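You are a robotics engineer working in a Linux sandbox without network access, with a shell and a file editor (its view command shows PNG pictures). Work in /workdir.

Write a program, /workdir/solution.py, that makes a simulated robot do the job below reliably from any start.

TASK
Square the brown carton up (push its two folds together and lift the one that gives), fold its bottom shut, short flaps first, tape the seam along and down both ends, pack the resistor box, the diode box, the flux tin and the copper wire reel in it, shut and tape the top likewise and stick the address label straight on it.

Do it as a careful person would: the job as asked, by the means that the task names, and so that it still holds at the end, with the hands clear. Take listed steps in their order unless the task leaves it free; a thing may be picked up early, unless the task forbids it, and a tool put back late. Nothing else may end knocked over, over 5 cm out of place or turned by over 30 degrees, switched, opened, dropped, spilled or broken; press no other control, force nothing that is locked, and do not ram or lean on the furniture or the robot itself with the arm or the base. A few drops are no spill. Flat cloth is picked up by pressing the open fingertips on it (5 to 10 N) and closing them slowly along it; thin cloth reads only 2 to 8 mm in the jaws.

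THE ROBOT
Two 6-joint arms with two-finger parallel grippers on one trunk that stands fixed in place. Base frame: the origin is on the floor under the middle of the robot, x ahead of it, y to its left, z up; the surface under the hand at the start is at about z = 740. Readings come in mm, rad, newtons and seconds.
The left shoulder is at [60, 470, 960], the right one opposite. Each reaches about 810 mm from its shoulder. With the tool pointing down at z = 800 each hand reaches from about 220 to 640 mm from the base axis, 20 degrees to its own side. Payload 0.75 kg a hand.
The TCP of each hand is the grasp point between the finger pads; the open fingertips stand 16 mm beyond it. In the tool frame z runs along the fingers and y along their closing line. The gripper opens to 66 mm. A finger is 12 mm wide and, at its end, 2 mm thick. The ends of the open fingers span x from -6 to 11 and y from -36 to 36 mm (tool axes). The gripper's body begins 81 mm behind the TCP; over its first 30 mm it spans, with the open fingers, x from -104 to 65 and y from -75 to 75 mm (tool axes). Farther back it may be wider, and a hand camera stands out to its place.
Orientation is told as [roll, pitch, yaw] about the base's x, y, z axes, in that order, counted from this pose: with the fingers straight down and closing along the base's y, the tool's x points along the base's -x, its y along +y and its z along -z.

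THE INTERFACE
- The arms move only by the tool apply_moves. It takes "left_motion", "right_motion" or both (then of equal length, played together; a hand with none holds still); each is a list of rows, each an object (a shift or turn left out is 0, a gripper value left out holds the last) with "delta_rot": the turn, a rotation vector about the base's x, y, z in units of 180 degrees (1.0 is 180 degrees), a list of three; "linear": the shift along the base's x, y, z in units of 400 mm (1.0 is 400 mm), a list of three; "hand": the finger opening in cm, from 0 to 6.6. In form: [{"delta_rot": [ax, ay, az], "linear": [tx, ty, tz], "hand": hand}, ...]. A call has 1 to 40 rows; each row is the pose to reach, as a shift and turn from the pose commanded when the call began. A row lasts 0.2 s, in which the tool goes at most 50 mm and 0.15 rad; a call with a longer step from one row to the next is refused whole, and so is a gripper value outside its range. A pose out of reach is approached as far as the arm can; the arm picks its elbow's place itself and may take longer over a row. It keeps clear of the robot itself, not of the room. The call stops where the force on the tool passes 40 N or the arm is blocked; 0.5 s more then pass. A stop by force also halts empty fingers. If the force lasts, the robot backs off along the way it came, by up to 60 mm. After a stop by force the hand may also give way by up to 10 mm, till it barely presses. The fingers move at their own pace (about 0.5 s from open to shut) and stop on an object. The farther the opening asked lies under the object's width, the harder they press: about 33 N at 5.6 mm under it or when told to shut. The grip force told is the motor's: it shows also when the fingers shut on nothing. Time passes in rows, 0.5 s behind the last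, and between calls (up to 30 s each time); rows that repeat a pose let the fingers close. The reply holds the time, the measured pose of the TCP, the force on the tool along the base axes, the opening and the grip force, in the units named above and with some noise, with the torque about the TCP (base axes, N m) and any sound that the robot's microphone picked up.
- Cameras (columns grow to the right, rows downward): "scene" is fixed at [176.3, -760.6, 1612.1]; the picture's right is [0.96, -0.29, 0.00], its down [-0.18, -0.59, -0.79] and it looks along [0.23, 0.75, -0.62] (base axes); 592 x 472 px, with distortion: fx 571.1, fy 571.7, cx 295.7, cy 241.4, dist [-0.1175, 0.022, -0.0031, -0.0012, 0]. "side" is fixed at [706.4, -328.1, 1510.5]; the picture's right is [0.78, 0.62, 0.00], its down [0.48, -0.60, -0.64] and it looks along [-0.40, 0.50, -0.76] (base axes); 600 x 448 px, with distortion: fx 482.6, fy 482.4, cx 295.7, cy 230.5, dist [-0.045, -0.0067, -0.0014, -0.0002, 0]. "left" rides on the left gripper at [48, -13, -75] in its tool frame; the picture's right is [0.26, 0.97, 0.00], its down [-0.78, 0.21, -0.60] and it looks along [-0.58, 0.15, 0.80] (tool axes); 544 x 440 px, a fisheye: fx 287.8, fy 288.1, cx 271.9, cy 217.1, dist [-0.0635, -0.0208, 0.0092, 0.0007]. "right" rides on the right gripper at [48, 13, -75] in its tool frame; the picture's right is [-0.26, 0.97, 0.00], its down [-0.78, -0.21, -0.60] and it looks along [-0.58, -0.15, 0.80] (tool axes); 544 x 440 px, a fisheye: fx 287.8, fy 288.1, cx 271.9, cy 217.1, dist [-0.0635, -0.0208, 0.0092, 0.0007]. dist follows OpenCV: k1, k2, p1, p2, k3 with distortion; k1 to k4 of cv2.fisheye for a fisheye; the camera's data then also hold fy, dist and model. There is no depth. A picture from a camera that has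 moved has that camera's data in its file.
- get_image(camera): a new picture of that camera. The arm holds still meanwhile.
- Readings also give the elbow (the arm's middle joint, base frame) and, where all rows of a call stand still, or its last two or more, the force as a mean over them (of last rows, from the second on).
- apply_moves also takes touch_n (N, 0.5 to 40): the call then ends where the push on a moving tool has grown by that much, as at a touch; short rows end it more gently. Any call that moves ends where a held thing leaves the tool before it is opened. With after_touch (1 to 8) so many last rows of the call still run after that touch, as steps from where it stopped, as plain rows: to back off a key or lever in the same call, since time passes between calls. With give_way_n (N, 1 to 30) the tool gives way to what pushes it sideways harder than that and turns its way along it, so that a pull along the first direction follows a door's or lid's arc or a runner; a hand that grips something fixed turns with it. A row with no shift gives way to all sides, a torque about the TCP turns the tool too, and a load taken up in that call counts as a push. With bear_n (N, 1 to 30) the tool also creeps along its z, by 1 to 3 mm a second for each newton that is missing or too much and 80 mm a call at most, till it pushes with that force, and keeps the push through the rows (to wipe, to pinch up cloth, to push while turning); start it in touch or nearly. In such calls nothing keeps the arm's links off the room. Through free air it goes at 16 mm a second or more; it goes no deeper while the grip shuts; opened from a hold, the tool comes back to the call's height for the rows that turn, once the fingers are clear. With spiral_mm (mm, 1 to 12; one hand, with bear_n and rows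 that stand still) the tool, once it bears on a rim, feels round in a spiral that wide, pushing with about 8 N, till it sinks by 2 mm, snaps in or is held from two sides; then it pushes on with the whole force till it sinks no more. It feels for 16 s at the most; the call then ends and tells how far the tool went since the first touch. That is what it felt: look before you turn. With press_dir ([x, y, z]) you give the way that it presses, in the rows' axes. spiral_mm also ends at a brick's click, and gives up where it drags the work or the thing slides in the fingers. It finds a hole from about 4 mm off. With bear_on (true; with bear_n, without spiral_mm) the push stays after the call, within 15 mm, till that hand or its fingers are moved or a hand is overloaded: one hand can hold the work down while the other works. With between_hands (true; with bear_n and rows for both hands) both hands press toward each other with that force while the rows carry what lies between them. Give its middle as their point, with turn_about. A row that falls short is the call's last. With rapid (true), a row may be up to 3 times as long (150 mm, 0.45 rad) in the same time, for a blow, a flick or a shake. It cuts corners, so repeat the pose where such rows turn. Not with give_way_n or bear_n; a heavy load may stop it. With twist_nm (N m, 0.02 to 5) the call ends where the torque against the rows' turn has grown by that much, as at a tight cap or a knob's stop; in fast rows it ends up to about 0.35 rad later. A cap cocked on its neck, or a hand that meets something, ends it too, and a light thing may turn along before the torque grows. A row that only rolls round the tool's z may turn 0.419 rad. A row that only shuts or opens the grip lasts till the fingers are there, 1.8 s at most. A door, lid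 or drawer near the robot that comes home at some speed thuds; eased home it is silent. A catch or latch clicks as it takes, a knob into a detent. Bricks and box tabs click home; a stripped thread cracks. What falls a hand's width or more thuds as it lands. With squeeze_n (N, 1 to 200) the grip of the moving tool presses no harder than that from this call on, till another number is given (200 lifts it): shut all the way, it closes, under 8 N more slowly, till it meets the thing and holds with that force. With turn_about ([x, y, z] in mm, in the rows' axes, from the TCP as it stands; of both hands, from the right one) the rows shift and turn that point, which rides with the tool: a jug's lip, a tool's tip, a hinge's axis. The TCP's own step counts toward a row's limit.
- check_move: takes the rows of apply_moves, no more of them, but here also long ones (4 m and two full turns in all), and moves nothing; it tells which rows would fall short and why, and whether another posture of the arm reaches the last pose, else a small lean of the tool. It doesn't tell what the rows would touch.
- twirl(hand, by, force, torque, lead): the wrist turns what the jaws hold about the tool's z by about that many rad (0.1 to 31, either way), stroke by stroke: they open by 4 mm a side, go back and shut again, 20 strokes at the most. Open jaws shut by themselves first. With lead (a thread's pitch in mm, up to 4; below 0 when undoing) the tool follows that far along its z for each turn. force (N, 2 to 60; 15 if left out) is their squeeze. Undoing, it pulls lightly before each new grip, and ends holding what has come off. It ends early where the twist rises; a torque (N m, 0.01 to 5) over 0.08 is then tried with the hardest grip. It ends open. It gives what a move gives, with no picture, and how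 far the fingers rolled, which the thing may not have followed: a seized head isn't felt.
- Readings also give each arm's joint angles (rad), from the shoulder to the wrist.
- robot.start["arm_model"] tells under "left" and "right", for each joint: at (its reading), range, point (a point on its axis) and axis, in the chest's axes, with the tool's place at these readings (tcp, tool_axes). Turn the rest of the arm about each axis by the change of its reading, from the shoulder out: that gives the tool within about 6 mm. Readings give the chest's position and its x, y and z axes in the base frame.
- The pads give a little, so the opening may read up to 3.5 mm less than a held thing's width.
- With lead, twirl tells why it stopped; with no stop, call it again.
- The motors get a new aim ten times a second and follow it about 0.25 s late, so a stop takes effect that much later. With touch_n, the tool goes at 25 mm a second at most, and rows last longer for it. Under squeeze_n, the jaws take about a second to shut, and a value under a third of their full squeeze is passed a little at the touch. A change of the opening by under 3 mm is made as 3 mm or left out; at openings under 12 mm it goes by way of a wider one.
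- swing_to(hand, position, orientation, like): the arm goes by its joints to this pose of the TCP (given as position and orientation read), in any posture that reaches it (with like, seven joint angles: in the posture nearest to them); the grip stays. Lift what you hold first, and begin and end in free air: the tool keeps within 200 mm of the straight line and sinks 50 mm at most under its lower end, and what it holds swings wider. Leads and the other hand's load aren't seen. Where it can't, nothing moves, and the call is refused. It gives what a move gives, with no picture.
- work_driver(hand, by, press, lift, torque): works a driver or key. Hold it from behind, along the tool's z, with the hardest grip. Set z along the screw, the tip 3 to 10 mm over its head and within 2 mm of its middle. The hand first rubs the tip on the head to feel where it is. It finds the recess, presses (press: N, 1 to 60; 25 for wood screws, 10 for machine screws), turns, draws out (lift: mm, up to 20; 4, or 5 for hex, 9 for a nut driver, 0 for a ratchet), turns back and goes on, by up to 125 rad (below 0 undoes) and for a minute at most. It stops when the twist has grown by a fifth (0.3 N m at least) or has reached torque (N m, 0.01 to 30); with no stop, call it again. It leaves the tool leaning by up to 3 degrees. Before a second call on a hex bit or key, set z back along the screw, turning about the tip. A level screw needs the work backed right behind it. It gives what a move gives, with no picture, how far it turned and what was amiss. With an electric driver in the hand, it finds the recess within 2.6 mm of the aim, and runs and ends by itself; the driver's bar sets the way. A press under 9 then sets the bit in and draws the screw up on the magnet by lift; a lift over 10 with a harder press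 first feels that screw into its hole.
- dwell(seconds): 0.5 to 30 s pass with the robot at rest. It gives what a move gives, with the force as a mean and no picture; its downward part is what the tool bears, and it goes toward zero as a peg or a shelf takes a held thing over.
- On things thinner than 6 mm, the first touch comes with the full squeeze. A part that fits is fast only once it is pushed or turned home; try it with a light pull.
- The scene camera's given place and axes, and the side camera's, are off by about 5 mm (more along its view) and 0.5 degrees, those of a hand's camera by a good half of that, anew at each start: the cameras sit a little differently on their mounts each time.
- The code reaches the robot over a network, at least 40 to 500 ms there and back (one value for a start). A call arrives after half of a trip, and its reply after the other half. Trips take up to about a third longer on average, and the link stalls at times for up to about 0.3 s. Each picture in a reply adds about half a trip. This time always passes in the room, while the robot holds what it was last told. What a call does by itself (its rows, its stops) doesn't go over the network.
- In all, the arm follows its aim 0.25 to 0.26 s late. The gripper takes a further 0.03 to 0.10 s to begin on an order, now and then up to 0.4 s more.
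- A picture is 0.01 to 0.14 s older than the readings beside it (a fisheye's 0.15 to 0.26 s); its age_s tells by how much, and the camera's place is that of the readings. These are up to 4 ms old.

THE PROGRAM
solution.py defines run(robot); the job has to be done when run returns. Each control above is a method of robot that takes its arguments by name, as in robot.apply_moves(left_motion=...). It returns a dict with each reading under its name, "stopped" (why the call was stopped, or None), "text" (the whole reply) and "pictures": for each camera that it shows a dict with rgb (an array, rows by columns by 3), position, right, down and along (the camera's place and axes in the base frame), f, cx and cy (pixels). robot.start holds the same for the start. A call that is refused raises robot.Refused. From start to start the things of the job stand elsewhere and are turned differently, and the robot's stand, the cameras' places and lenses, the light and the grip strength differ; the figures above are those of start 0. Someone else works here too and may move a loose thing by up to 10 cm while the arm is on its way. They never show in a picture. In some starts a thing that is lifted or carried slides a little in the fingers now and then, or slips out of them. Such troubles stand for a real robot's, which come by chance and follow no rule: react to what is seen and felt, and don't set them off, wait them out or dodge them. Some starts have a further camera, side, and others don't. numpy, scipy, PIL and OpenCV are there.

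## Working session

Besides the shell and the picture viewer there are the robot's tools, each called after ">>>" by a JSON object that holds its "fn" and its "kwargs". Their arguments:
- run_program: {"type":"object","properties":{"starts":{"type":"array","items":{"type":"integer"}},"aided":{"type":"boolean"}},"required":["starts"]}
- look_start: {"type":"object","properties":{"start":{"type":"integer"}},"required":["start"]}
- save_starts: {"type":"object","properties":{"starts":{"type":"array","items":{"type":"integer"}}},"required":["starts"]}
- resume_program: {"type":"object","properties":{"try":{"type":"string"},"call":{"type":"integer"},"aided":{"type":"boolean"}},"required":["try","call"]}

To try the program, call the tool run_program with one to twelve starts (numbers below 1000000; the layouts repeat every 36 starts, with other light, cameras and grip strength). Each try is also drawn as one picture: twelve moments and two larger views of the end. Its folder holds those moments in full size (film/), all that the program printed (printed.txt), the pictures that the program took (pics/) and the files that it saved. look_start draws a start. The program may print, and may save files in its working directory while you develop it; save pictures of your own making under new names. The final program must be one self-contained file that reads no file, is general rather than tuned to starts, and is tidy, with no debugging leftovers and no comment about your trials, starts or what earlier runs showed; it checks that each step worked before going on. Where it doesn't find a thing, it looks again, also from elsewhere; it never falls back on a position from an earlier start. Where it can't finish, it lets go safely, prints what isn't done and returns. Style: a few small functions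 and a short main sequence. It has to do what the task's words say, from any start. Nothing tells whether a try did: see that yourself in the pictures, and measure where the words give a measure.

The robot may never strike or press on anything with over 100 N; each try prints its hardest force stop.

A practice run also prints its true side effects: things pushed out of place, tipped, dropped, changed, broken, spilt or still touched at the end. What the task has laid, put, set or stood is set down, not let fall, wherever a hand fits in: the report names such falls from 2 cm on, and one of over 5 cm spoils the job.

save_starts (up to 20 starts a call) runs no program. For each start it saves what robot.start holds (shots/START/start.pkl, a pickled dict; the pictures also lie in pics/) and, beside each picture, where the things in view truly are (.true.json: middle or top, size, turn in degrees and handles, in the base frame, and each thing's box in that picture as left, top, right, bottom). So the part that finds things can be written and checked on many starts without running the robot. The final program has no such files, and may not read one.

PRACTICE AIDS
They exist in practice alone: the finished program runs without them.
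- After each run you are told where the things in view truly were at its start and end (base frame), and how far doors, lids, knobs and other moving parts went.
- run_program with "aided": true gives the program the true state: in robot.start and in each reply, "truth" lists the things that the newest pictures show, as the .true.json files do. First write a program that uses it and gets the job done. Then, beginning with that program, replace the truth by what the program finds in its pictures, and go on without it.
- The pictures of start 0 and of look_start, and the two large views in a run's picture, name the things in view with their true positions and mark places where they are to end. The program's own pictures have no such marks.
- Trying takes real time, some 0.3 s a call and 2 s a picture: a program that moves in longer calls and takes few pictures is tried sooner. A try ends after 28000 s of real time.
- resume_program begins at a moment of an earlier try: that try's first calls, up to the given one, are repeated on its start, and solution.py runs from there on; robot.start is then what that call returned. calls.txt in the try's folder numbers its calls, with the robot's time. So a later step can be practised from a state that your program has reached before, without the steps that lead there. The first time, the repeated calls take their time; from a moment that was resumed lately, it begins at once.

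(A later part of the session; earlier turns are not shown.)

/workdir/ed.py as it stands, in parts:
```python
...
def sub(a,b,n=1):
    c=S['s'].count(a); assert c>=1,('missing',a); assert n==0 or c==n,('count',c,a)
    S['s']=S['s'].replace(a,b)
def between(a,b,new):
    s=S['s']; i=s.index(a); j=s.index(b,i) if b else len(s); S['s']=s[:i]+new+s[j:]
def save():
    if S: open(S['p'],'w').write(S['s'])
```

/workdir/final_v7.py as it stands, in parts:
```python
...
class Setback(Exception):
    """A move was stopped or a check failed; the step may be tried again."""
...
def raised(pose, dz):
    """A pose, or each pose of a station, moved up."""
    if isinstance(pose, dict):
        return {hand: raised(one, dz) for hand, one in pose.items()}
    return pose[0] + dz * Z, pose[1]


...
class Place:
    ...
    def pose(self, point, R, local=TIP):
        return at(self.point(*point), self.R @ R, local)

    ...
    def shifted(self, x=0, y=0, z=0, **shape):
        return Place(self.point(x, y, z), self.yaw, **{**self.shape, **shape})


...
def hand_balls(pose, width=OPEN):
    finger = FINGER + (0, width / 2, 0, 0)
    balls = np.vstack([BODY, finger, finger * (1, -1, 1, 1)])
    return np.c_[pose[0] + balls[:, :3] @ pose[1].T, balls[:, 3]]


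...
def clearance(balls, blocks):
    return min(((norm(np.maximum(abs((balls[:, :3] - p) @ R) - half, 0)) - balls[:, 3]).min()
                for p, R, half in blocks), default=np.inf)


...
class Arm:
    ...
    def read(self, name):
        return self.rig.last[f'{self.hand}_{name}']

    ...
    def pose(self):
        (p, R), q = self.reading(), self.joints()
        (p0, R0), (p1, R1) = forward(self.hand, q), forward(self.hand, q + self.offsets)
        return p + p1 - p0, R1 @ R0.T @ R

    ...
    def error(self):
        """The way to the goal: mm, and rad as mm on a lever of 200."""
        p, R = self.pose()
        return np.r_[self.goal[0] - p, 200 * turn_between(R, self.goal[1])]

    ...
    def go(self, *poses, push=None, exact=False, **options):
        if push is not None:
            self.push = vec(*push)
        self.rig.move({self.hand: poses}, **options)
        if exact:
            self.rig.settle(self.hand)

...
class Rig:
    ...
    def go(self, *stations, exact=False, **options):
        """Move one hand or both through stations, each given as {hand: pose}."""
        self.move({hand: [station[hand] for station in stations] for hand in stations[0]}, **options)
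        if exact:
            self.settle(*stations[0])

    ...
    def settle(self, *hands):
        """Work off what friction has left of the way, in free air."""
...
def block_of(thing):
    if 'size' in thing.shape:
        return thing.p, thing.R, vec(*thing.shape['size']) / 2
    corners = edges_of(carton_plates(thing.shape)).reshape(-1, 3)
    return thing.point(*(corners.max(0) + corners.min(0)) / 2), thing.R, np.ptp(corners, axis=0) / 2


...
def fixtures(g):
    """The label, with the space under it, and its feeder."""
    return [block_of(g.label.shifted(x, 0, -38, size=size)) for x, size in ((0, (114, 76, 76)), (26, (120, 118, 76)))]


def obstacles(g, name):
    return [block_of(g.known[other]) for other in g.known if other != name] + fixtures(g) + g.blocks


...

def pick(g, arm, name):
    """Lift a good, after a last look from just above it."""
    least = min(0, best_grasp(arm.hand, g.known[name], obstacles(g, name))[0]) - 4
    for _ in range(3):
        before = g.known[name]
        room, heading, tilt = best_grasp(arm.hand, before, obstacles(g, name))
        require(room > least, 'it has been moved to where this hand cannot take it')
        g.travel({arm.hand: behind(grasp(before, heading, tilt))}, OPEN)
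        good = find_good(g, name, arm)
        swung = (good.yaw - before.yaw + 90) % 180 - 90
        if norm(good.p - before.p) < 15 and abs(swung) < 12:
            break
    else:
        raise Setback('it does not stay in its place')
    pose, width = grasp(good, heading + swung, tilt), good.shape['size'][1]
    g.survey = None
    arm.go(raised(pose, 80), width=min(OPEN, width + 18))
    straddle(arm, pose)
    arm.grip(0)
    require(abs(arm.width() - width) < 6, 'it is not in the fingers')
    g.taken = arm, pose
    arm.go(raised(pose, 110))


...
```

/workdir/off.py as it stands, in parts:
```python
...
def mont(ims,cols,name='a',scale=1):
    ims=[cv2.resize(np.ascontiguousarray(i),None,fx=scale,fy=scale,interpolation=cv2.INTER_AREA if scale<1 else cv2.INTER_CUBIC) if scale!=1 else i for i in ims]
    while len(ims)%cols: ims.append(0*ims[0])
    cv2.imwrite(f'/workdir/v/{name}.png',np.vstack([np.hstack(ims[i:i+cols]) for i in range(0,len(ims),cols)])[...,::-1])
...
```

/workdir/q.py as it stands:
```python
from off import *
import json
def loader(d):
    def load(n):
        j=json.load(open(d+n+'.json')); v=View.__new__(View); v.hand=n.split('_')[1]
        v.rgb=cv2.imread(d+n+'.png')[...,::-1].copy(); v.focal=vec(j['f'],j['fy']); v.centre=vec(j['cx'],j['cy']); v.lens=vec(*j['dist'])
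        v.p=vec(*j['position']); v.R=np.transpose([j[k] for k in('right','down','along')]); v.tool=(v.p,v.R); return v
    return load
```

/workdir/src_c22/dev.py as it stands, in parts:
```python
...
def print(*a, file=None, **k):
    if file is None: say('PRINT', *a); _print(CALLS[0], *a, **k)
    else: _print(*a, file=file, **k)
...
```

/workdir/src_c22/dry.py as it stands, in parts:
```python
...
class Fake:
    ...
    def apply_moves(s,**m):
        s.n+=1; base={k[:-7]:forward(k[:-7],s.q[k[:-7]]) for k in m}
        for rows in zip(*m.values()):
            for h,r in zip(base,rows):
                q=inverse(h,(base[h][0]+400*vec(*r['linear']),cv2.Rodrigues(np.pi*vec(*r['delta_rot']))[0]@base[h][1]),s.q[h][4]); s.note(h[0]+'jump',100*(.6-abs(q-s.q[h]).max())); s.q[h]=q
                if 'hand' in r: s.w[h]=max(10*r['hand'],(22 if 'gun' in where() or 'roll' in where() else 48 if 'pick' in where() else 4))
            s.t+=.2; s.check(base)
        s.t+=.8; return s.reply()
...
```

View /workdir/v/b.png

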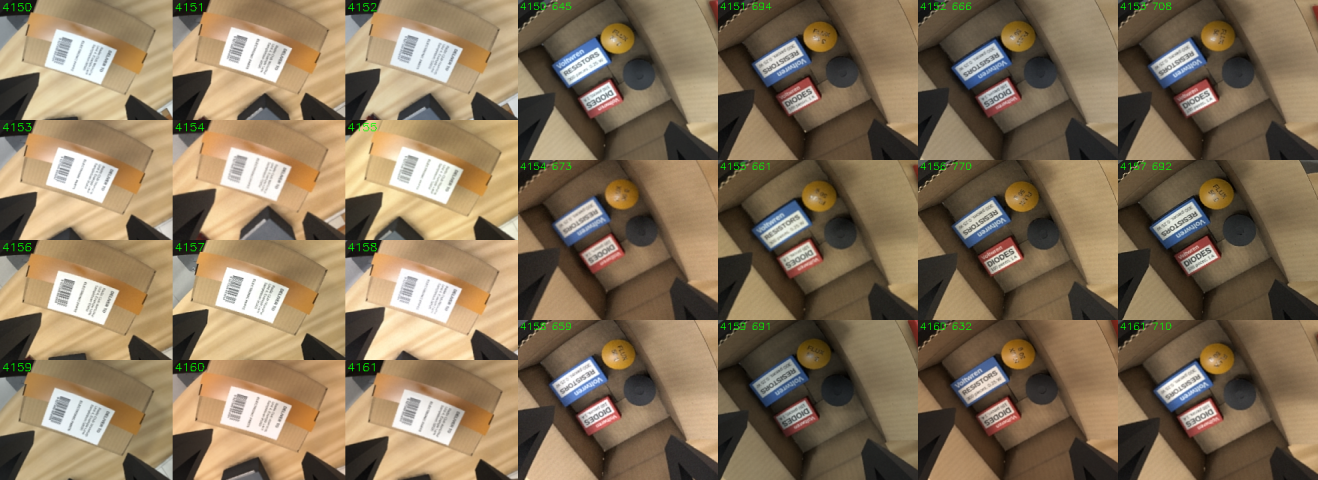

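```bash
cd /workdir && python3 - <<'E'
import glob,json,numpy as np
for f in sorted(glob.glob('runs/149_start4156/pics/*_left.json'),key=lambda f:int(f.split('/')[-1].split('_')[0])):
    n=int(f.split('/')[-1].split('_')[0])
    j=json.load(open(f)); p=np.array(j['position']); a=np.array(j['along'])
    if 530<n<775 and p[2]<1000: print(n,p.round().astype(int),a.round(2),end=' | ')
E
echo; awk '{print $1":"$2":"substr($4,1,3)}' runs/149_start4156/calls.txt | sed -n 575,700p | tr '\n' ' '; sed -n 228,356p solution.py
```

```text
539 [309  15 955] [ 0.71 -0.19 -0.68] | 576 [225 -73 943] [ 0.8   0.19 -0.56] | 609 [369  46 917] [ 0.59 -0.66 -0.46] | 645 [447 137 921] [ 0.16 -0.88 -0.45] | 678 [446 139 922] [ 0.17 -0.88 -0.45] | 712 [446 138 921] [ 0.16 -0.88 -0.45] | 745 [446 139 922] [ 0.17 -0.88 -0.45] | 
575:1161.1:get 576:1162.4:dwe 577:1162.5:get 578:1167.5:app 579:1168.7:dwe 580:1168.8:get 581:1171.6:app 582:1174.0:app 583:1175.1:dwe 584:1175.3:get 585:1176.5:dwe 586:1176.7:get 587:1183.3:app 588:1185.9:app 589:1187.0:dwe 590:1187.2:get 591:1189.7:app 592:1190.7:app 593:1191.8:app 594:1193.7:app 595:1194.6:swi 596:1195.5:swi 597:1196.3:swi 598:1197.6:app 599:1200.5:app 600:1201.3:swi 601:1203.6:app 602:1204.8:dwe 603:1204.9:get 604:1209.7:app 605:1212.0:app 606:1213.1:dwe 607:1213.2:get 608:1214.5:dwe 609:1214.7:get 610:1219.6:app 611:1220.7:dwe 612:1220.9:get 613:1223.7:app 614:1226.0:app 615:1227.1:dwe 616:1227.3:get 617:1228.6:dwe 618:1228.7:get 619:1235.4:app 620:1237.6:app 621:1238.8:dwe 622:1239.0:get 623:1241.7:app 624:1242.8:app 625:1243.8:app 626:1244.9:app 627:1247.0:app 628:1247.8:swi 629:1248.7:swi 630:1249.6:swi 631:1251.9:app 632:1254.7:app 633:1255.6:swi 634:1257.9:app 635:1259.0:dwe 636:1259.2:get 637:1263.9:app 638:1266.1:app 639:1267.3:dwe 640:1267.4:get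 641:1268.7:dwe 642:1268.8:get 643:1273.6:app 644:1274.7:dwe 645:1274.8:get 646:1277.5:app 647:1279.8:app 648:1280.9:dwe 649:1281.1:get 650:1282.3:dwe 651:1282.5:get 652:1288.8:app 653:1291.0:app 654:1292.2:dwe 655:1292.3:get 656:1294.9:app 657:1295.9:app 658:1297.0:app 659:1298.1:app 660:1300.1:app 661:1301.0:swi 662:1301.9:swi 663:1302.7:swi 664:1304.6:app 665:1307.5:app 666:1308.3:swi 667:1310.6:app 668:1311.8:dwe 669:1312.0:get 670:1316.7:app 671:1319.0:app 672:1320.2:dwe 673:1320.3:get 674:1321.6:dwe 675:1321.7:get 676:1326.7:app 677:1327.8:dwe 678:1328.0:get 679:1330.7:app 680:1333.0:app 681:1334.1:dwe 682:1334.2:get 683:1335.5:dwe 684:1335.7:get 685:1341.9:app 686:1344.2:app 687:1345.3:dwe 688:1345.5:get 689:1348.0:app 690:1349.0:app 691:1350.3:app 692:1351.5:app 693:1352.8:app 694:1353.9:app 695:1355.3:app 696:1357.0:app 697:1358.3:app 698:1361.3:app 699:1363.0:app 700:1365.1:app class Arm:
    """One arm. Its goals are true poses; what it is told makes up for offsets, sag and friction."""

    def __init__(self, rig, hand):
        self.rig, self.hand = rig, hand
        self.offsets, self.mount, self.blind, self.table = np.zeros(6), np.zeros(6), None, None
        self.heading, self.learned = np.zeros(6), np.zeros((2, 6))
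        self.push, self.lever, self.weight = np.zeros(3), TIP, 0
        self.goal, self.q, self.told = self.pose(), self.joints(), self.reading()

    def read(self, name):
        return self.rig.last[f'{self.hand}_{name}']

    def reading(self):
        return vec(*self.read('position')), Rotation.from_euler('xyz', self.read('orientation')).as_matrix() @ DOWN

    def joints(self):
        return np.delete(self.read('joint angles'), 2)

    def width(self):
        return self.read('gripper_width')

    def pose(self):
        (p, R), q = self.reading(), self.joints()
        (p0, R0), (p1, R1) = forward(self.hand, q), forward(self.hand, q + self.offsets)
        return p + p1 - p0, R1 @ R0.T @ R

    def tip(self, local=TIP):
        p, R = self.pose()
        return p + R @ local

    def error(self):
        """The way to the goal: mm, and rad as mm on a lever of 200."""
        p, R = self.pose()
        return np.r_[self.goal[0] - p, 200 * turn_between(R, self.goal[1])]

    def order(self, pose):
        """Take a pose as the goal and work out what the motors have to be told for it."""
        pose = within_reach(self.hand, pose)
        q = inverse(self.hand, pose, self.q[4])
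        self.heading = np.clip(self.heading + (q - self.q) / 0.004, -1, 1)
        self.learned *= np.exp(-abs(q - self.q).max())
        self.q, self.goal, load = q, pose, weight_torques(self.hand, q)
        axes, points, p, R = chain(self.hand, q)
        work = (np.cross(axes, p + R @ self.lever - points) @ self.push
                + np.cross(axes, p + R @ TIP - points)[:, 2] * self.weight)
        lead = (work / 1000 / STIFFNESS - SAG * load + self.heading * (TRAIL + TRAIL_PER_NM * abs(load))
                + (self.learned[0] * (1 - self.heading) + self.learned[1] * (1 + self.heading)) / 2)
        p1, R1 = forward(self.hand, q - self.offsets + lead)
        return pose[0] + p1 - p, R1 @ R.T @ pose[1]

    def learn(self):
        """Move the edges of each joint's friction band by the error that is left."""
        axes, points, p, _ = chain(self.hand, self.q)
        J = np.vstack([np.cross(axes, p - points).T, 200 * axes.T])
        miss = J.T @ np.linalg.solve(J @ J.T + 400 * np.eye(6), self.error())
        for j in np.flatnonzero(abs(miss) > 0.0015):
            edge, before = int(miss[j] > 0), self.heading[j]
            self.heading[j] = np.sign(miss[j])
            if before * self.heading[j] > 0.5:
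                self.learned[:, j] += miss[j]
            else:
                self.learned[edge, j] += miss[j] / 2
                self.learned[1 - edge, j] += miss[j] * abs(before)
        self.learned = np.clip(self.learned, -0.04, 0.04)

    def swing(self, pose, bend):
        """Go by the joints, which also makes the commanded pose known."""
        self.q, self.heading = inverse(self.hand, pose, bend), np.zeros(6)
        p, R = self.order(pose)
        self.rig.call('swing_to', hand=self.hand, position=list(p), like=list(np.insert(self.q, 2, 0)),
                      orientation=list(Rotation.from_matrix(R @ DOWN).as_euler('xyz')))
        self.told = p, R

    def anchor(self):
        """Stop pushing and take the place where the hand stands as its goal."""
        self.push, self.learned = np.zeros(3), np.zeros((2, 6))
        try:
            self.swing(self.pose(), self.joints()[4])
        except Setback:
            self.told = self.reading()

    def go(self, *poses, push=None, exact=False, **options):
        if push is not None:
            self.push = vec(*push)
        self.rig.move({self.hand: poses}, **options)
        if exact:
            self.rig.settle(self.hand)

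    def shift(self, x=0, y=0, z=0, **options):
        self.go((self.goal[0] + (x, y, z), self.goal[1]), **options)

    def land(self, pose, push):
        """Come down in small steps and press. Returns how far over the pose a high surface has made it stay."""
        for up in (11, 7, 3):
            self.go(raised(pose, up), mm=4)
            if self.error()[2] < -4:
                break
        up = max(0, up - self.error()[2] - 4.5)
        self.go(raised(pose, up), push=push, mm=4, hold=1)
        return up

    def rise(self, height, local=TIP):
        higher = raised(self.goal, max(1, height - self.tip(local)[2]))
        self.go(within_reach(self.hand, higher, 570), push=(0, 0, 0))

    def grip(self, width, hold=2):
        self.go(self.goal, width=width, hold=hold)

    def gauge(self):
        """A function of joint angles: the clearance from the room, the carton, the other arm and the limits."""
        other, = (arm_balls(arm.hand, arm.q) for arm in self.rig.arms.values() if arm is not self)
        blocks = ROOM + self.rig.blocks

        def room(q):
            balls = arm_balls(self.hand, q)
            apart = norm(balls[:, None, :3] - other[:, :3]) - balls[:, None, 3] - other[:, 3]
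            return min(clearance(balls, blocks), clearance(balls[:-2], BASES), apart.min(), 15 + 200 * leeway(q))
        return room

    def travel(self, pose, width=None, mm=46):
        """Go through free air."""
        self.push = np.zeros(3)
        goal = inverse(self.hand, pose, self.q[4])
        if abs(goal - self.q).max() > 0.001 or width and abs(width - self.width()) > 3:
            path = joint_path(route(self.gauge(), self.q, goal), 0.13)
            self.go(*[forward(self.hand, q) for q in path], width=width, mm=mm, rad=0.14)
```

```bash
cd /workdir && ls runs/149_start4156/pics | grep png | sed -n '/^5[6-9]/p;/^6/p;/^7[0-7]/p' | tr '\n' ' '; python3 - <<'E'
import cv2,numpy as np
from q import *
d='runs/149_start4156/pics/'
import glob
fs=[d+f'{n}_left.png' for n in (609,645,678,745)]
ims=[cv2.imread(f)[...,::-1][:330,60:480].copy() for f in fs]
mont(ims,2)
E
```

```text
561_left.png 563_right.png 566_left.png 570_left.png 572_right.png 576_left.png 594_left.png 596_right.png 599_left.png 603_left.png 605_right.png 609_left.png 630_left.png 632_right.png 635_left.png 639_left.png 641_right.png 645_left.png 658_right.png 662_left.png 664_right.png 668_left.png 672_left.png 674_right.png 678_left.png 692_right.png 696_left.png 698_right.png 701_left.png 705_left.png 707_right.png 712_left.png 726_right.png 730_left.png 732_right.png 735_left.png 739_left.png 741_right.png 745_left.png 765_left.png 767_right.png 770_left.png 
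```

View /workdir/v/a.png

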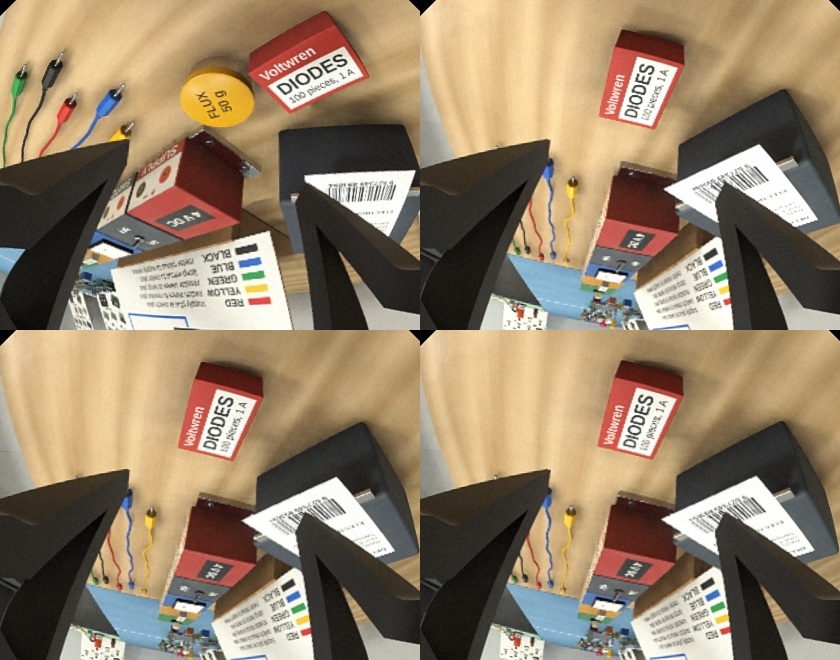

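```bash
cd /workdir && cat > solution.py <<'E'
import numpy as np, cv2
def run(robot):
    r = robot.start
    print(r['left_position'], r['left_orientation'], r['left_ft_force'], r['left_gripper_width'])
    r = robot.get_image(camera='left')
    print([t for t in r.get('truth', []) if 'diode' in str(t)][:1])
    for k in range(7):
        r = robot.apply_moves(left_motion=[{'linear': [0, 0, -5 / 400]}])
        print(k, r['left_position'], r['left_ft_force'], r['left_wrist_torque'], r['stopped'])
        if k in (2, 4, 5):
            robot.get_image(camera='left')
        if r['stopped']:
            break
    robot.get_image(camera='scene')
E
grep -n "^GOODS" -A3 final_v7.py; sed -n 357,437p final_v7.py; sed -n 1096,1143p final_v7.py
```

```text
541:GOODS = {'resistor box': (84, 50, 30), 'diode box': (66, 44, 28), 'flux tin': (51, 51, 26),
542-         'copper wire reel': (52, 52, 32)}
543-# For each flap: the outward normal of its wall, and how far out and up its hinge is.
544-HINGES = {'near': (-X, 110, 47), 'far': (X, 110, 47), 'right': (-Y, 75, 51), 'left': (Y, 75, 51)}
class Rig:
    """Both arms, the newest readings and what is known of the things on the table."""

    def __init__(self, robot):
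        self.robot, self.last = robot, dict(robot.start)
        self.arms = {hand: Arm(self, hand) for hand in HANDS}
        self.left, self.right = self.arms.values()
        self.carton = self.seen = self.survey = self.label = self.taken = self.corner = None
        self.gun = self.gun_home = self.grip = None
        self.known, self.holding, self.sounds = {}, set(), ''

    @property
    def blocks(self):
        return [block_of(self.carton)] if self.carton else []

    def call(self, name, **arguments):
        try:
            self.last.update(getattr(self.robot, name)(**arguments))
        except self.robot.Refused as refusal:
            raise Setback(f'{name} was refused: {refusal}') from None
        self.sounds += ''.join(line for line in self.last['text'].split('\n') if 'heard' in line)

    def wait(self, seconds):
        self.call('dwell', seconds=seconds)

    def move(self, paths, width=None, mm=30, rad=0.11, hold=0):
        """Lead hands through their lists of poses together, at mm and rad a row."""
        arms = [self.arms[hand] for hand in paths]
        rows = [[arm.told for arm in arms]]
        for goals in zip(*paths.values()):
            legs = [(arm.goal, goal) for arm, goal in zip(arms, goals)]
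            count = max(steps_between(*leg, mm, rad) for leg in legs)
            for i in range(1, count + 1):
                jumps = list(zip(rows[-1], [arm.order(blend(*leg, i / count)) for arm, leg in zip(arms, legs)]))
                parts = max(steps_between(*jump, 48, 0.145) for jump in jumps)
                rows += [[blend(*jump, k / parts) for jump in jumps] for k in range(1, parts + 1)]
        rows = rows[1:] + rows[-1:] * hold
        for i in range(0, len(rows), 40):
            self.send(arms, rows[i:i + 40], width if isinstance(width, dict) else dict.fromkeys(paths, width))

    def send(self, arms, rows, widths):
        motions = {}
        for arm, poses in zip(arms, zip(*rows)):
            jaws = {} if widths[arm.hand] is None else {'hand': widths[arm.hand] / 10}
            motions[f'{arm.hand}_motion'] = [
                dict(linear=list((p - arm.told[0]) / 400), **jaws,
                     delta_rot=list(turn_between(arm.told[1], R) / np.pi)) for p, R in poses]
            arm.told = poses[-1]
        try:
            self.call('apply_moves', **motions)
            if self.last['stopped'] or 'out of reach' in self.last['text']:
                raise Setback(self.last['stopped'] or 'a pose was out of reach')
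        except Setback:
            for arm in self.arms.values():
                arm.anchor()
            raise

    def go(self, *stations, exact=False, **options):
        """Move one hand or both through stations, each given as {hand: pose}."""
        self.move({hand: [station[hand] for station in stations] for hand in stations[0]}, **options)
        if exact:
            self.settle(*stations[0])

    def travel(self, station, width=None):
        """Bring the hands of a station to their poses, and any other free hand to its rest."""
        for hand in sorted(set(HANDS) - self.holding, key=lambda hand: (hand in station, hand)):
            self.arms[hand].travel(station.get(hand, REST[hand]), width if hand in station else None)

    def settle(self, *hands):
        """Work off what friction has left of the way, in free air."""
        for allowed in (1.5, 1.8, 2.3, 3, 4, 5):
            errors = {hand: self.arms[hand].error() for hand in hands}
            off = [hand for hand, e in errors.items() if max(norm(e[:3]), norm(e[3:]) / 1.6) > allowed]
            if not off:
                return
            for hand in off:
                self.arms[hand].learn()
            self.move({hand: [self.arms[hand].goal] for hand in off}, hold=1)


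# ---------------------------------------------------------------- the hand cameras
# ---------------------------------------------------------------- steps that check themselves

def require(condition, complaint):
    if not condition:
        raise Setback(complaint)


def withdraw(g):
    """Put back the tape gun or a good if one is held, let go of all else and lift both hands clear."""
    for act in (put_gun_back, put_good_back, release, release):
        try:
            act(g)
            if act is release:
                return
        except Setback as why:
            print(f'while letting go: {why}')


def release(g):
    g.carton, g.survey = g.carton and g.carton.shifted(), None
    g.holding.clear()
    for arm in g.arms.values():
        arm.anchor()
        arm.weight = 0
        if arm.gauge()(arm.q) < 10:
            arm.grip(min(OPEN, arm.width() + 15))
            p, R = arm.goal
            arm.go((p - 35 * R[:, 2] + 5 * Z, R), (p - 50 * R[:, 2] + 60 * Z, R), mm=10)
        if arm.q[4] < 0:
            arm.rise(980)
            arm.swing(REST[arm.hand], 1)


def step(name, tries=4):
    """Make a function a step of the job, which is begun afresh after a setback."""
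    def decorate(act):
        def attempt(g, *arguments):
            for _ in range(tries):
                try:
                    return act(g, *arguments)
                except Setback as why:
                    print(f'{name.format(*arguments)}: {why}')
                    withdraw(g)
            raise Unfinished(name.format(*arguments))
        return attempt
    return decorate
```

>>> {"fn": "resume_program", "kwargs": {"try": "149_start4156", "call": 648, "aided": true}}

```text
start 4156: the program ran to its end; ended at 1288 s after 12 calls; force stops 2, the hardest at 44 N; side effects: none; picture: runs/150_start4156/film.png
truly, at the start (base frame, mm): resistor box middle [337.0, 94.0, 755.0], turned -112.0 degrees; brown carton inside top [427.0, 410.0, 818.0], turned -100.0 degrees; diode box middle [450.0, 80.0, 754.0], turned 122.0 degrees; flux tin middle [446.0, -62.0, 753.0], turned 159.0 degrees; copper wire reel middle [327.0, -61.0, 756.0], turned -68.0 degrees; address label middle [561.0, -16.0, 815.0], turned -116.0 degrees; brown carton left bottom flap middle [393.0, 451.0, 748.0], turned to 0.0 degrees (shut 90.0, open 0.0); brown carton front bottom flap middle [383.0, 417.0, 742.0], turned to 0.0 degrees (shut 90.0, open 0.0); brown carton back bottom flap middle [357.0, 270.0, 751.0], turned to 0.0 degrees (shut 90.0, open 0.0); brown carton left wall middle [477.0, 436.0, 748.0], turned to 2.0 degrees (shut 90.0, open 0.0); brown carton right bottom flap middle [355.0, 235.0, 744.0], turned to -0.0 degrees (shut 90.0, open 0.0); brown carton back wall middle [445.0, 254.0, 751.0], turned to 178.0 degrees (shut 90.0, open 0.0); red tape gun middle [445.0, 603.0, 769.0], turned -1.0 degrees; brown carton right wall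 middle [438.0, 219.0, 744.0], turned to 2.0 degrees (shut 90.0, open 0.0); brown carton left top flap middle [561.0, 422.0, 748.0], turned to 0.0 degrees (shut 90.0, open 0.0); brown carton front top flap middle [558.0, 386.0, 742.0], turned to 0.0 degrees (shut 90.0, open 0.0)
truly, at the end (base frame, mm): brown carton middle [348.0, 213.0, 792.0], turned -175.0 degrees; resistor box middle [306.0, 257.0, 762.0], turned -84.0 degrees; brown carton inside top [342.0, 290.0, 748.0], turned -175.0 degrees; diode box middle [459.0, 13.0, 754.0], turned 90.0 degrees; flux tin middle [293.0, 333.0, 760.0], turned -59.0 degrees; copper wire reel middle [366.0, 339.0, 763.0], turned 13.0 degrees; address label middle [562.0, -16.0, 815.0], turned -116.0 degrees; brown carton front top flap middle [350.0, 183.0, 866.0], turned to -52.7 degrees (shut 90.0, open 0.0); brown carton left top flap middle [450.0, 298.0, 877.0], turned to -0.2 degrees (shut 90.0, open 0.0); brown carton right top flap middle [228.0, 280.0, 877.0], turned to 0.5 degrees (shut 90.0, open 0.0); brown carton back top flap middle [327.0, 396.0, 866.0], turned to -52.9 degrees (shut 90.0, open 0.0); brown carton left wall middle [450.0, 298.0, 792.0], turned to 87.5 degrees (shut 90.0, open 0.0); brown carton back wall middle [330.0, 366.0, 792.0], turned to 92.5 degrees (shut 90.0, open 0.0); brown carton left bottom flap middle [412.0, 294.0, 746.0], turned to 90.0 degrees (shut 90.0, open 0.0); blue banana plug middle [391.0, -139.0, 746.0], turned 90.0 degrees; brown carton front bottom flap middle [345.0, 251.0, 742.0], turned to 90.3 degrees (shut 90.0, open 0.0)
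truly, parts that move: brown carton left bottom flap turns from 90 (shut) to 0 (open) degrees: 0 at the start, 0 to 162.8 on the way, 90 at the end; brown carton front bottom flap turns from 90 (shut) to 0 (open) degrees: 0 at the start, -1.5 to 90.5 on the way, 90.3 at the end; brown carton back bottom flap turns from 90 (shut) to 0 (open) degrees: 0 at the start, -7.7 to 90.6 on the way, 90 at the end; brown carton left wall turns from 90 (shut) to 0 (open) degrees: 2 at the start, 2 to 135 on the way, 87.5 at the end; brown carton right bottom flap turns from 90 (shut) to 0 (open) degrees: -0 at the start, -0 to 164.7 on the way, 90 at the end; brown carton back wall turns from 90 (shut) to 0 (open) degrees: 178 at the start, 45 to 178 on the way, 92.5 at the end; brown carton right wall turns from 90 (shut) to 0 (open) degrees: 2 at the start, 2 to 135 on the way, 87.5 at the end; brown carton left top flap turns from 90 (shut) to 0 (open) degrees: 0 at the start, -6.2 to 0.1 on the way, -0.2 at the end
[403.4, 222.7, 1067.8] [-0.016, -0.15, -0.829] [-3.4, 2.2, -3.0] 65.5
[{'name': 'diode box', 'centre': [459.0, 13.0, 754.0], 'size': [66.0, 44.0, 28.0], 'yaw': 90.0, 'tilt': 0, 'foot_top_z': [740.0, 768.0]}]
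0 [403.9, 221.9, 1066.8] [0.9, -0.8, 1.6] [0.09, 0.1, -0.02] None
1 [403.7, 222.1, 1060.1] [0.9, -1.3, 2.1] [0.13, 0.1, -0.02] None
2 [404.0, 221.9, 1056.1] [0.6, 0.5, 3.0] [0.12, 0.1, -0.01] None
3 [403.9, 221.9, 1050.5] [0.4, -0.1, 2.9] [0.1, 0.11, -0.02] None
4 [403.7, 222.1, 1045.1] [1.8, -0.9, 2.3] [0.12, 0.1, -0.02] None
5 [403.9, 221.8, 1041.4] [0.9, -0.7, 3.7] [0.11, 0.15, -0.01] None
6 [403.3, 222.0, 1035.3] [0.6, -0.2, 3.5] [0.13, 0.07, -0.02] None
```

>>> {"fn": "resume_program", "kwargs": {"try": "149_start4156", "call": 593, "aided": true}}

```text
start 4156: the program ran to its end; ended at 1198 s after 11 calls; force stops 1, the hardest at 41 N; side effects: none; picture: runs/151_start4156/film.png
truly, at the start (base frame, mm): resistor box middle [337.0, 94.0, 755.0], turned -112.0 degrees; brown carton inside top [427.0, 410.0, 818.0], turned -100.0 degrees; diode box middle [450.0, 80.0, 754.0], turned 122.0 degrees; flux tin middle [446.0, -62.0, 753.0], turned 159.0 degrees; copper wire reel middle [327.0, -61.0, 756.0], turned -68.0 degrees; address label middle [561.0, -16.0, 815.0], turned -116.0 degrees; brown carton left bottom flap middle [393.0, 451.0, 748.0], turned to 0.0 degrees (shut 90.0, open 0.0); brown carton front bottom flap middle [383.0, 417.0, 742.0], turned to 0.0 degrees (shut 90.0, open 0.0); brown carton back bottom flap middle [357.0, 270.0, 751.0], turned to 0.0 degrees (shut 90.0, open 0.0); brown carton left wall middle [477.0, 436.0, 748.0], turned to 2.0 degrees (shut 90.0, open 0.0); brown carton right bottom flap middle [355.0, 235.0, 744.0], turned to -0.0 degrees (shut 90.0, open 0.0); brown carton back wall middle [445.0, 254.0, 751.0], turned to 178.0 degrees (shut 90.0, open 0.0); red tape gun middle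 [445.0, 603.0, 769.0], turned -1.0 degrees; brown carton right wall middle [438.0, 219.0, 744.0], turned to 2.0 degrees (shut 90.0, open 0.0); brown carton left top flap middle [561.0, 422.0, 748.0], turned to 0.0 degrees (shut 90.0, open 0.0); brown carton front top flap middle [558.0, 386.0, 742.0], turned to 0.0 degrees (shut 90.0, open 0.0)
truly, at the end (base frame, mm): brown carton middle [348.0, 213.0, 792.0], turned -175.0 degrees; resistor box middle [306.0, 257.0, 762.0], turned -84.0 degrees; brown carton inside top [342.0, 290.0, 748.0], turned -175.0 degrees; diode box middle [459.0, 13.0, 754.0], turned 90.0 degrees; flux tin middle [293.0, 333.0, 760.0], turned -59.0 degrees; copper wire reel middle [366.0, 339.0, 763.0], turned 13.0 degrees; address label middle [561.0, -16.0, 815.0], turned -116.0 degrees; label feeder middle [585.0, -27.0, 777.0], turned -116.0 degrees; blue banana plug middle [391.0, -139.0, 746.0], turned 90.0 degrees; yellow banana plug middle [422.0, -173.0, 746.0], turned 90.0 degrees; black banana plug middle [329.0, -142.0, 746.0], turned 90.0 degrees; red banana plug middle [360.0, -177.0, 746.0], turned 90.0 degrees; brown carton front top flap middle [350.0, 183.0, 866.0], turned to -52.7 degrees (shut 90.0, open 0.0); green banana plug middle [298.0, -175.0, 746.0], turned 90.0 degrees; brown carton left wall middle [450.0, 298.0, 792.0], turned to 87.5 degrees (shut 90.0, open 0.0); brown carton left bottom flap middle [412.0, 294.0, 746.0], turned to 90.0 degrees (shut 90.0, open 0.0)
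truly, parts that move: brown carton left bottom flap turns from 90 (shut) to 0 (open) degrees: 0 at the start, 0 to 162.8 on the way, 90 at the end; brown carton front bottom flap turns from 90 (shut) to 0 (open) degrees: 0 at the start, -1.5 to 90.5 on the way, 90.3 at the end; brown carton back bottom flap turns from 90 (shut) to 0 (open) degrees: 0 at the start, -7.7 to 90.6 on the way, 90 at the end; brown carton left wall turns from 90 (shut) to 0 (open) degrees: 2 at the start, 2 to 135 on the way, 87.5 at the end; brown carton right bottom flap turns from 90 (shut) to 0 (open) degrees: -0 at the start, -0 to 164.7 on the way, 90 at the end; brown carton back wall turns from 90 (shut) to 0 (open) degrees: 178 at the start, 45 to 178 on the way, 92.5 at the end; brown carton right wall turns from 90 (shut) to 0 (open) degrees: 2 at the start, 2 to 135 on the way, 87.5 at the end; brown carton left top flap turns from 90 (shut) to 0 (open) degrees: 0 at the start, -6.2 to 0.1 on the way, -0.2 at the end
[461.7, 9.1, 801.8] [-0.038, -0.478, -1.53] [-6.2, 5.0, 0.6] 61.6
[{'name': 'diode box', 'centre': [459.0, 13.0, 754.0], 'size': [66.0, 44.0, 28.0], 'yaw': 90.0, 'tilt': 0, 'foot_top_z': [740.0, 768.0]}]
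0 [462.1, 10.3, 798.3] [-4.3, 3.6, 2.2] [0.1, 0.11, -0.05] None
1 [462.0, 10.5, 794.0] [-7.6, 6.9, 4.4] [0.03, -0.07, 0.02] None
2 [462.8, 10.0, 793.8] [-10.4, 11.2, 8.2] [-0.1, -0.36, 0.3] None
3 [463.3, 9.8, 793.5] [-14.5, 15.8, 14.1] [-0.21, -0.73, 0.5] None
4 [464.1, 9.6, 793.2] [-18.9, 21.0, 18.5] [-0.32, -1.1, 0.74] None
5 [463.0, 9.9, 793.4] [-10.0, 9.5, 9.6] [-0.3, -0.89, 0.48] stopped in row 1 (left hand): the force on the tool passed its limit at 41 N (the readings are from after the stop); the commanded pose is now the measured one
```

```bash
cd /workdir && cp final_v7.py solution.py && ls runs/151_start4156/pics | grep png; python3 - <<'E'
import cv2,numpy as np,glob
from q import *
fs=sorted(glob.glob('runs/151_start4156/pics/*.png'))
l=[f for f in fs if 'left' in f][-1]; s=[f for f in fs if 'scene' in f][-1]
a=cv2.imread(l)[...,::-1]; b=cv2.imread(s)[...,::-1]
print(a.shape,b.shape)
b=cv2.resize(b,(int(b.shape[1]*a.shape[0]/b.shape[0]),a.shape[0]))
cv2.imwrite('v/a.png',np.hstack([a,b])[...,::-1])
E
sed -n 165,196p solution.py; sed -n 1,20p solution.py; sed -n 98,117p solution.py
```

```text
650_left.png
654_left.png
657_left.png
659_left.png
660_scene.png
(440, 544, 3) (472, 592, 3)


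def hand_balls(pose, width=OPEN):
    finger = FINGER + (0, width / 2, 0, 0)
    balls = np.vstack([BODY, finger, finger * (1, -1, 1, 1)])
    return np.c_[pose[0] + balls[:, :3] @ pose[1].T, balls[:, 3]]


def arm_balls(hand, q):
    axes, points, p, R = chain(hand, q)
    upper = points[2] - points[0]
    corner = points[0] + 0.96 * upper - 0.19 * np.cross(axes[1], upper)
    links = np.vstack([np.linspace(points[3], points[2], 7), corner, (corner + points[0]) / 2])
    return np.vstack([hand_balls((p, R)), np.c_[links, np.full(len(links), 40)]])


# ---------------------------------------------------------------- free paths

# Blocks (middle, axes, half sizes) to travel clear of: all that lies on the table or on the
# robot's plate, the wall on the left, the leaning cards, the robot's rear frame and bases.
CARDS = vec(760, 0, 800), turn(Y, 20), vec(100, 900, 280)
ROOM = [(vec(400, 0, 700), np.eye(3), vec(900, 900, 135)), (vec(0, 740, 900), np.eye(3), vec(900, 100, 900)),
        CARDS, (vec(-215, 0, 900), np.eye(3), vec(100, 300, 900))]
REST = {LEFT: at((330, 430, 1080), aim(-30, 15)), RIGHT: at((290, -300, 1030), aim(35, 25))}
BASES = [(p - 55 * Z, np.eye(3), vec(70, 70, 90)) for p in SHOULDER.values()]


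def clearance(balls, blocks):
    return min(((norm(np.maximum(abs((balls[:, :3] - p) @ R) - half, 0)) - balls[:, 3]).min()
                for p, R, half in blocks), default=np.inf)


"""Square up, pack, tape and label a carton with two arms and their hand cameras.

Lengths are in mm, forces in N, joint angles in rad and all other angles in degrees.
A pose is a pair (position of the TCP, rotation matrix of the tool) in the base frame.
"""
import contextlib
import itertools

import cv2
import numpy as np
from scipy.spatial.transform import Rotation

HANDS = LEFT, RIGHT = 'left', 'right'
X, Y, Z = np.eye(3)
TABLE = 740.0
DOWN = np.diag([-1.0, 1.0, -1.0])
TIP = np.array([0.0, 0.0, 16.0])
OPEN = 66



# ---------------------------------------------------------------- the arms' model

SIDE = {LEFT: 1, RIGHT: -1}
SHOULDER = {LEFT: vec(60, 470, 960), RIGHT: vec(60, -470, 960)}
UPPER_ARM, FOREARM, WRIST_TO_TCP = vec(60, 0, 300), 300.0, 199.7
LOW = vec(-3.054, -1.815, 0.035, -3.054, -1.833, -3.054)
HIGH = vec(3.054, 1.222, 3.107, 3.054, 2.199, 3.054)
# How far each joint sags per N m of weight, and how far friction makes it trail.
SAG = vec(0, 3.6, 1.5, 12, 8, 0) / 1000
TRAIL, TRAIL_PER_NM = vec(2.4, 5, 5, 3, 3.5, 2) / 1000, vec(0, 2, 1.3, 0, 0, 0) / 1000
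STIFFNESS = vec(130, 260, 260, 60, 60, 30)
# Balls (x, y, z, radius) that cover the gripper's body and cameras, in the tool frame.
BODY = np.array([(-8, y, -91, 22) for y in (-60, -30, 0, 30, 60)]
                + [(x, y, -91, 16) for x in (-25, 12) for y in (-62, 62)]
                + [(55, 0, -85, 24), (30, 0, -95, 20), (-95, 0, -118, 32), (-55, 0, -118, 18),
                   (0, 0, -130, 35), (0, 0, -165, 35)], float)
FINGER = np.array([(3, 1, 12, 5), (3, 2, -5, 9), (0, 5, -28, 15), (0, 4, -55, 24)], float)
```

View /workdir/v/a.png

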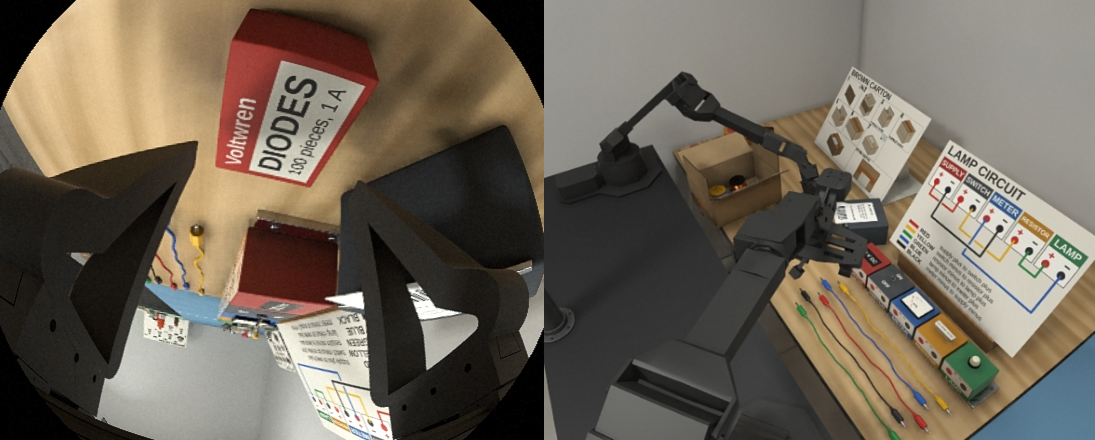

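```bash
cd /workdir && cat ed.py && grep -n "def block_of" -A6 solution.py && grep -n "class Place" -A18 solution.py && grep -n "fixtures(\|straddle(" solution.py
```

```text
# from ed import *; f('p4_steps'); sub(a,b); between(a,b,new); save()
S={}
def f(name): save(); S['p']=f'/workdir/src/{name}.py'; S['s']=open(S['p']).read()
def sub(a,b,n=1):
    c=S['s'].count(a); assert c>=1,('missing',a); assert n==0 or c==n,('count',c,a)
    S['s']=S['s'].replace(a,b)
def between(a,b,new):
    s=S['s']; i=s.index(a); j=s.index(b,i) if b else len(s); S['s']=s[:i]+new+s[j:]
def save():
    if S: open(S['p'],'w').write(S['s'])
589:def block_of(thing):
590-    if 'size' in thing.shape:
591-        return thing.p, thing.R, vec(*thing.shape['size']) / 2
592-    corners = edges_of(carton_plates(thing.shape)).reshape(-1, 3)
593-    return thing.point(*(corners.max(0) + corners.min(0)) / 2), thing.R, np.ptp(corners, axis=0) / 2
594-
595-
80:class Place:
81-    """The frame of a thing on the table: its middle, its heading and its shape values."""
82-
83-    def __init__(self, p, yaw, **shape):
84-        self.p, self.yaw, self.R, self.shape = vec(*p), yaw, turn(Z, yaw), shape
85-
86-    def point(self, x, y, z):
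87-        return self.p + self.R @ (x, y, z)
88-
89-    def pose(self, point, R, local=TIP):
90-        return at(self.point(*point), self.R @ R, local)
91-
92-    def local(self, point):
93-        return (point - self.p) @ self.R
94-
95-    def shifted(self, x=0, y=0, z=0, **shape):
96-        return Place(self.point(x, y, z), self.yaw, **{**self.shape, **shape})
97-
98-
1175:def fixtures(g):
1181:    return [block_of(g.known[other]) for other in g.known if other != name] + fixtures(g) + g.blocks
1226:        if max(best_grasp(hand, good, fixtures(g))[0] for hand in HANDS) >= 4:
1237:def straddle(arm, pose):
1267:    straddle(arm, pose)
1307:    return in_the_way(g, outline(good, 0)) or best_grasp(LEFT, good, fixtures(g))[0] < 0
1320:                and best_grasp(LEFT, spot, others if packing else fixtures(g))[0] > 5):
```

```bash
cd /workdir && python3 - <<'E'
from ed import *
f('p4_steps')
between('def fixtures(g):','def obstacles(g, name):','''def fixtures(g):
    """The label, with the space under it, and its feeder, widened by the berth that they are given."""
    return [block_of(g.label.shifted(x, 0, -38, size=(length + 2 * g.berth, width + 2 * g.berth, 76)))
            for x, length, width in ((0, 114, 76), (26, 120, 118))]


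''')
between('def straddle(arm, pose):','def pick(g, arm, name):','''def lower(arm, pose):
    """Come down to a pose in stages. Returns False if the hand is held up on the way."""
    arm.go(raised(pose, 35), exact=True)
    for up in (23, 11, 0):
        arm.go(raised(pose, up), mm=12)
        if arm.error()[2] < -9:
            return False
    return True


def straddle(g, arm, pose):
    """Lower the open fingers round a good. If one comes down on something, try a little to either side."""
    aside = 0
    for _ in range(3):
        if lower(arm, (pose[0] + aside * pose[1][:, 1], pose[1])):
            return g.settle(arm.hand)
        aside = -aside or np.copysign(6, -arm.error()[:3] @ pose[1][:, 1])
    if clearance(hand_balls(pose), fixtures(g)) < 10:
        g.berth += 4
    raise Setback('a finger comes down on something')


''')
sub('    straddle(arm, pose)\n','    straddle(g, arm, pose)\n')
f('p1_core')
sub("self.known, self.holding, self.sounds = {}, set(), ''","self.known, self.holding, self.sounds, self.berth = {}, set(), '', 0")
save()
E
python3 mk.py final && awk 'length>120' solution.py | wc -l && diff solution.py final_v7.py | grep -c '^[<>]' && python3 -m pyflakes solution.py 2>&1 | head -3; python3 -c "import ast;ast.parse(open('solution.py').read());print('ok')"; cp solution.py final_v8.py
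```

```text
0
32
python3.13: No module named pyflakes
ok
```

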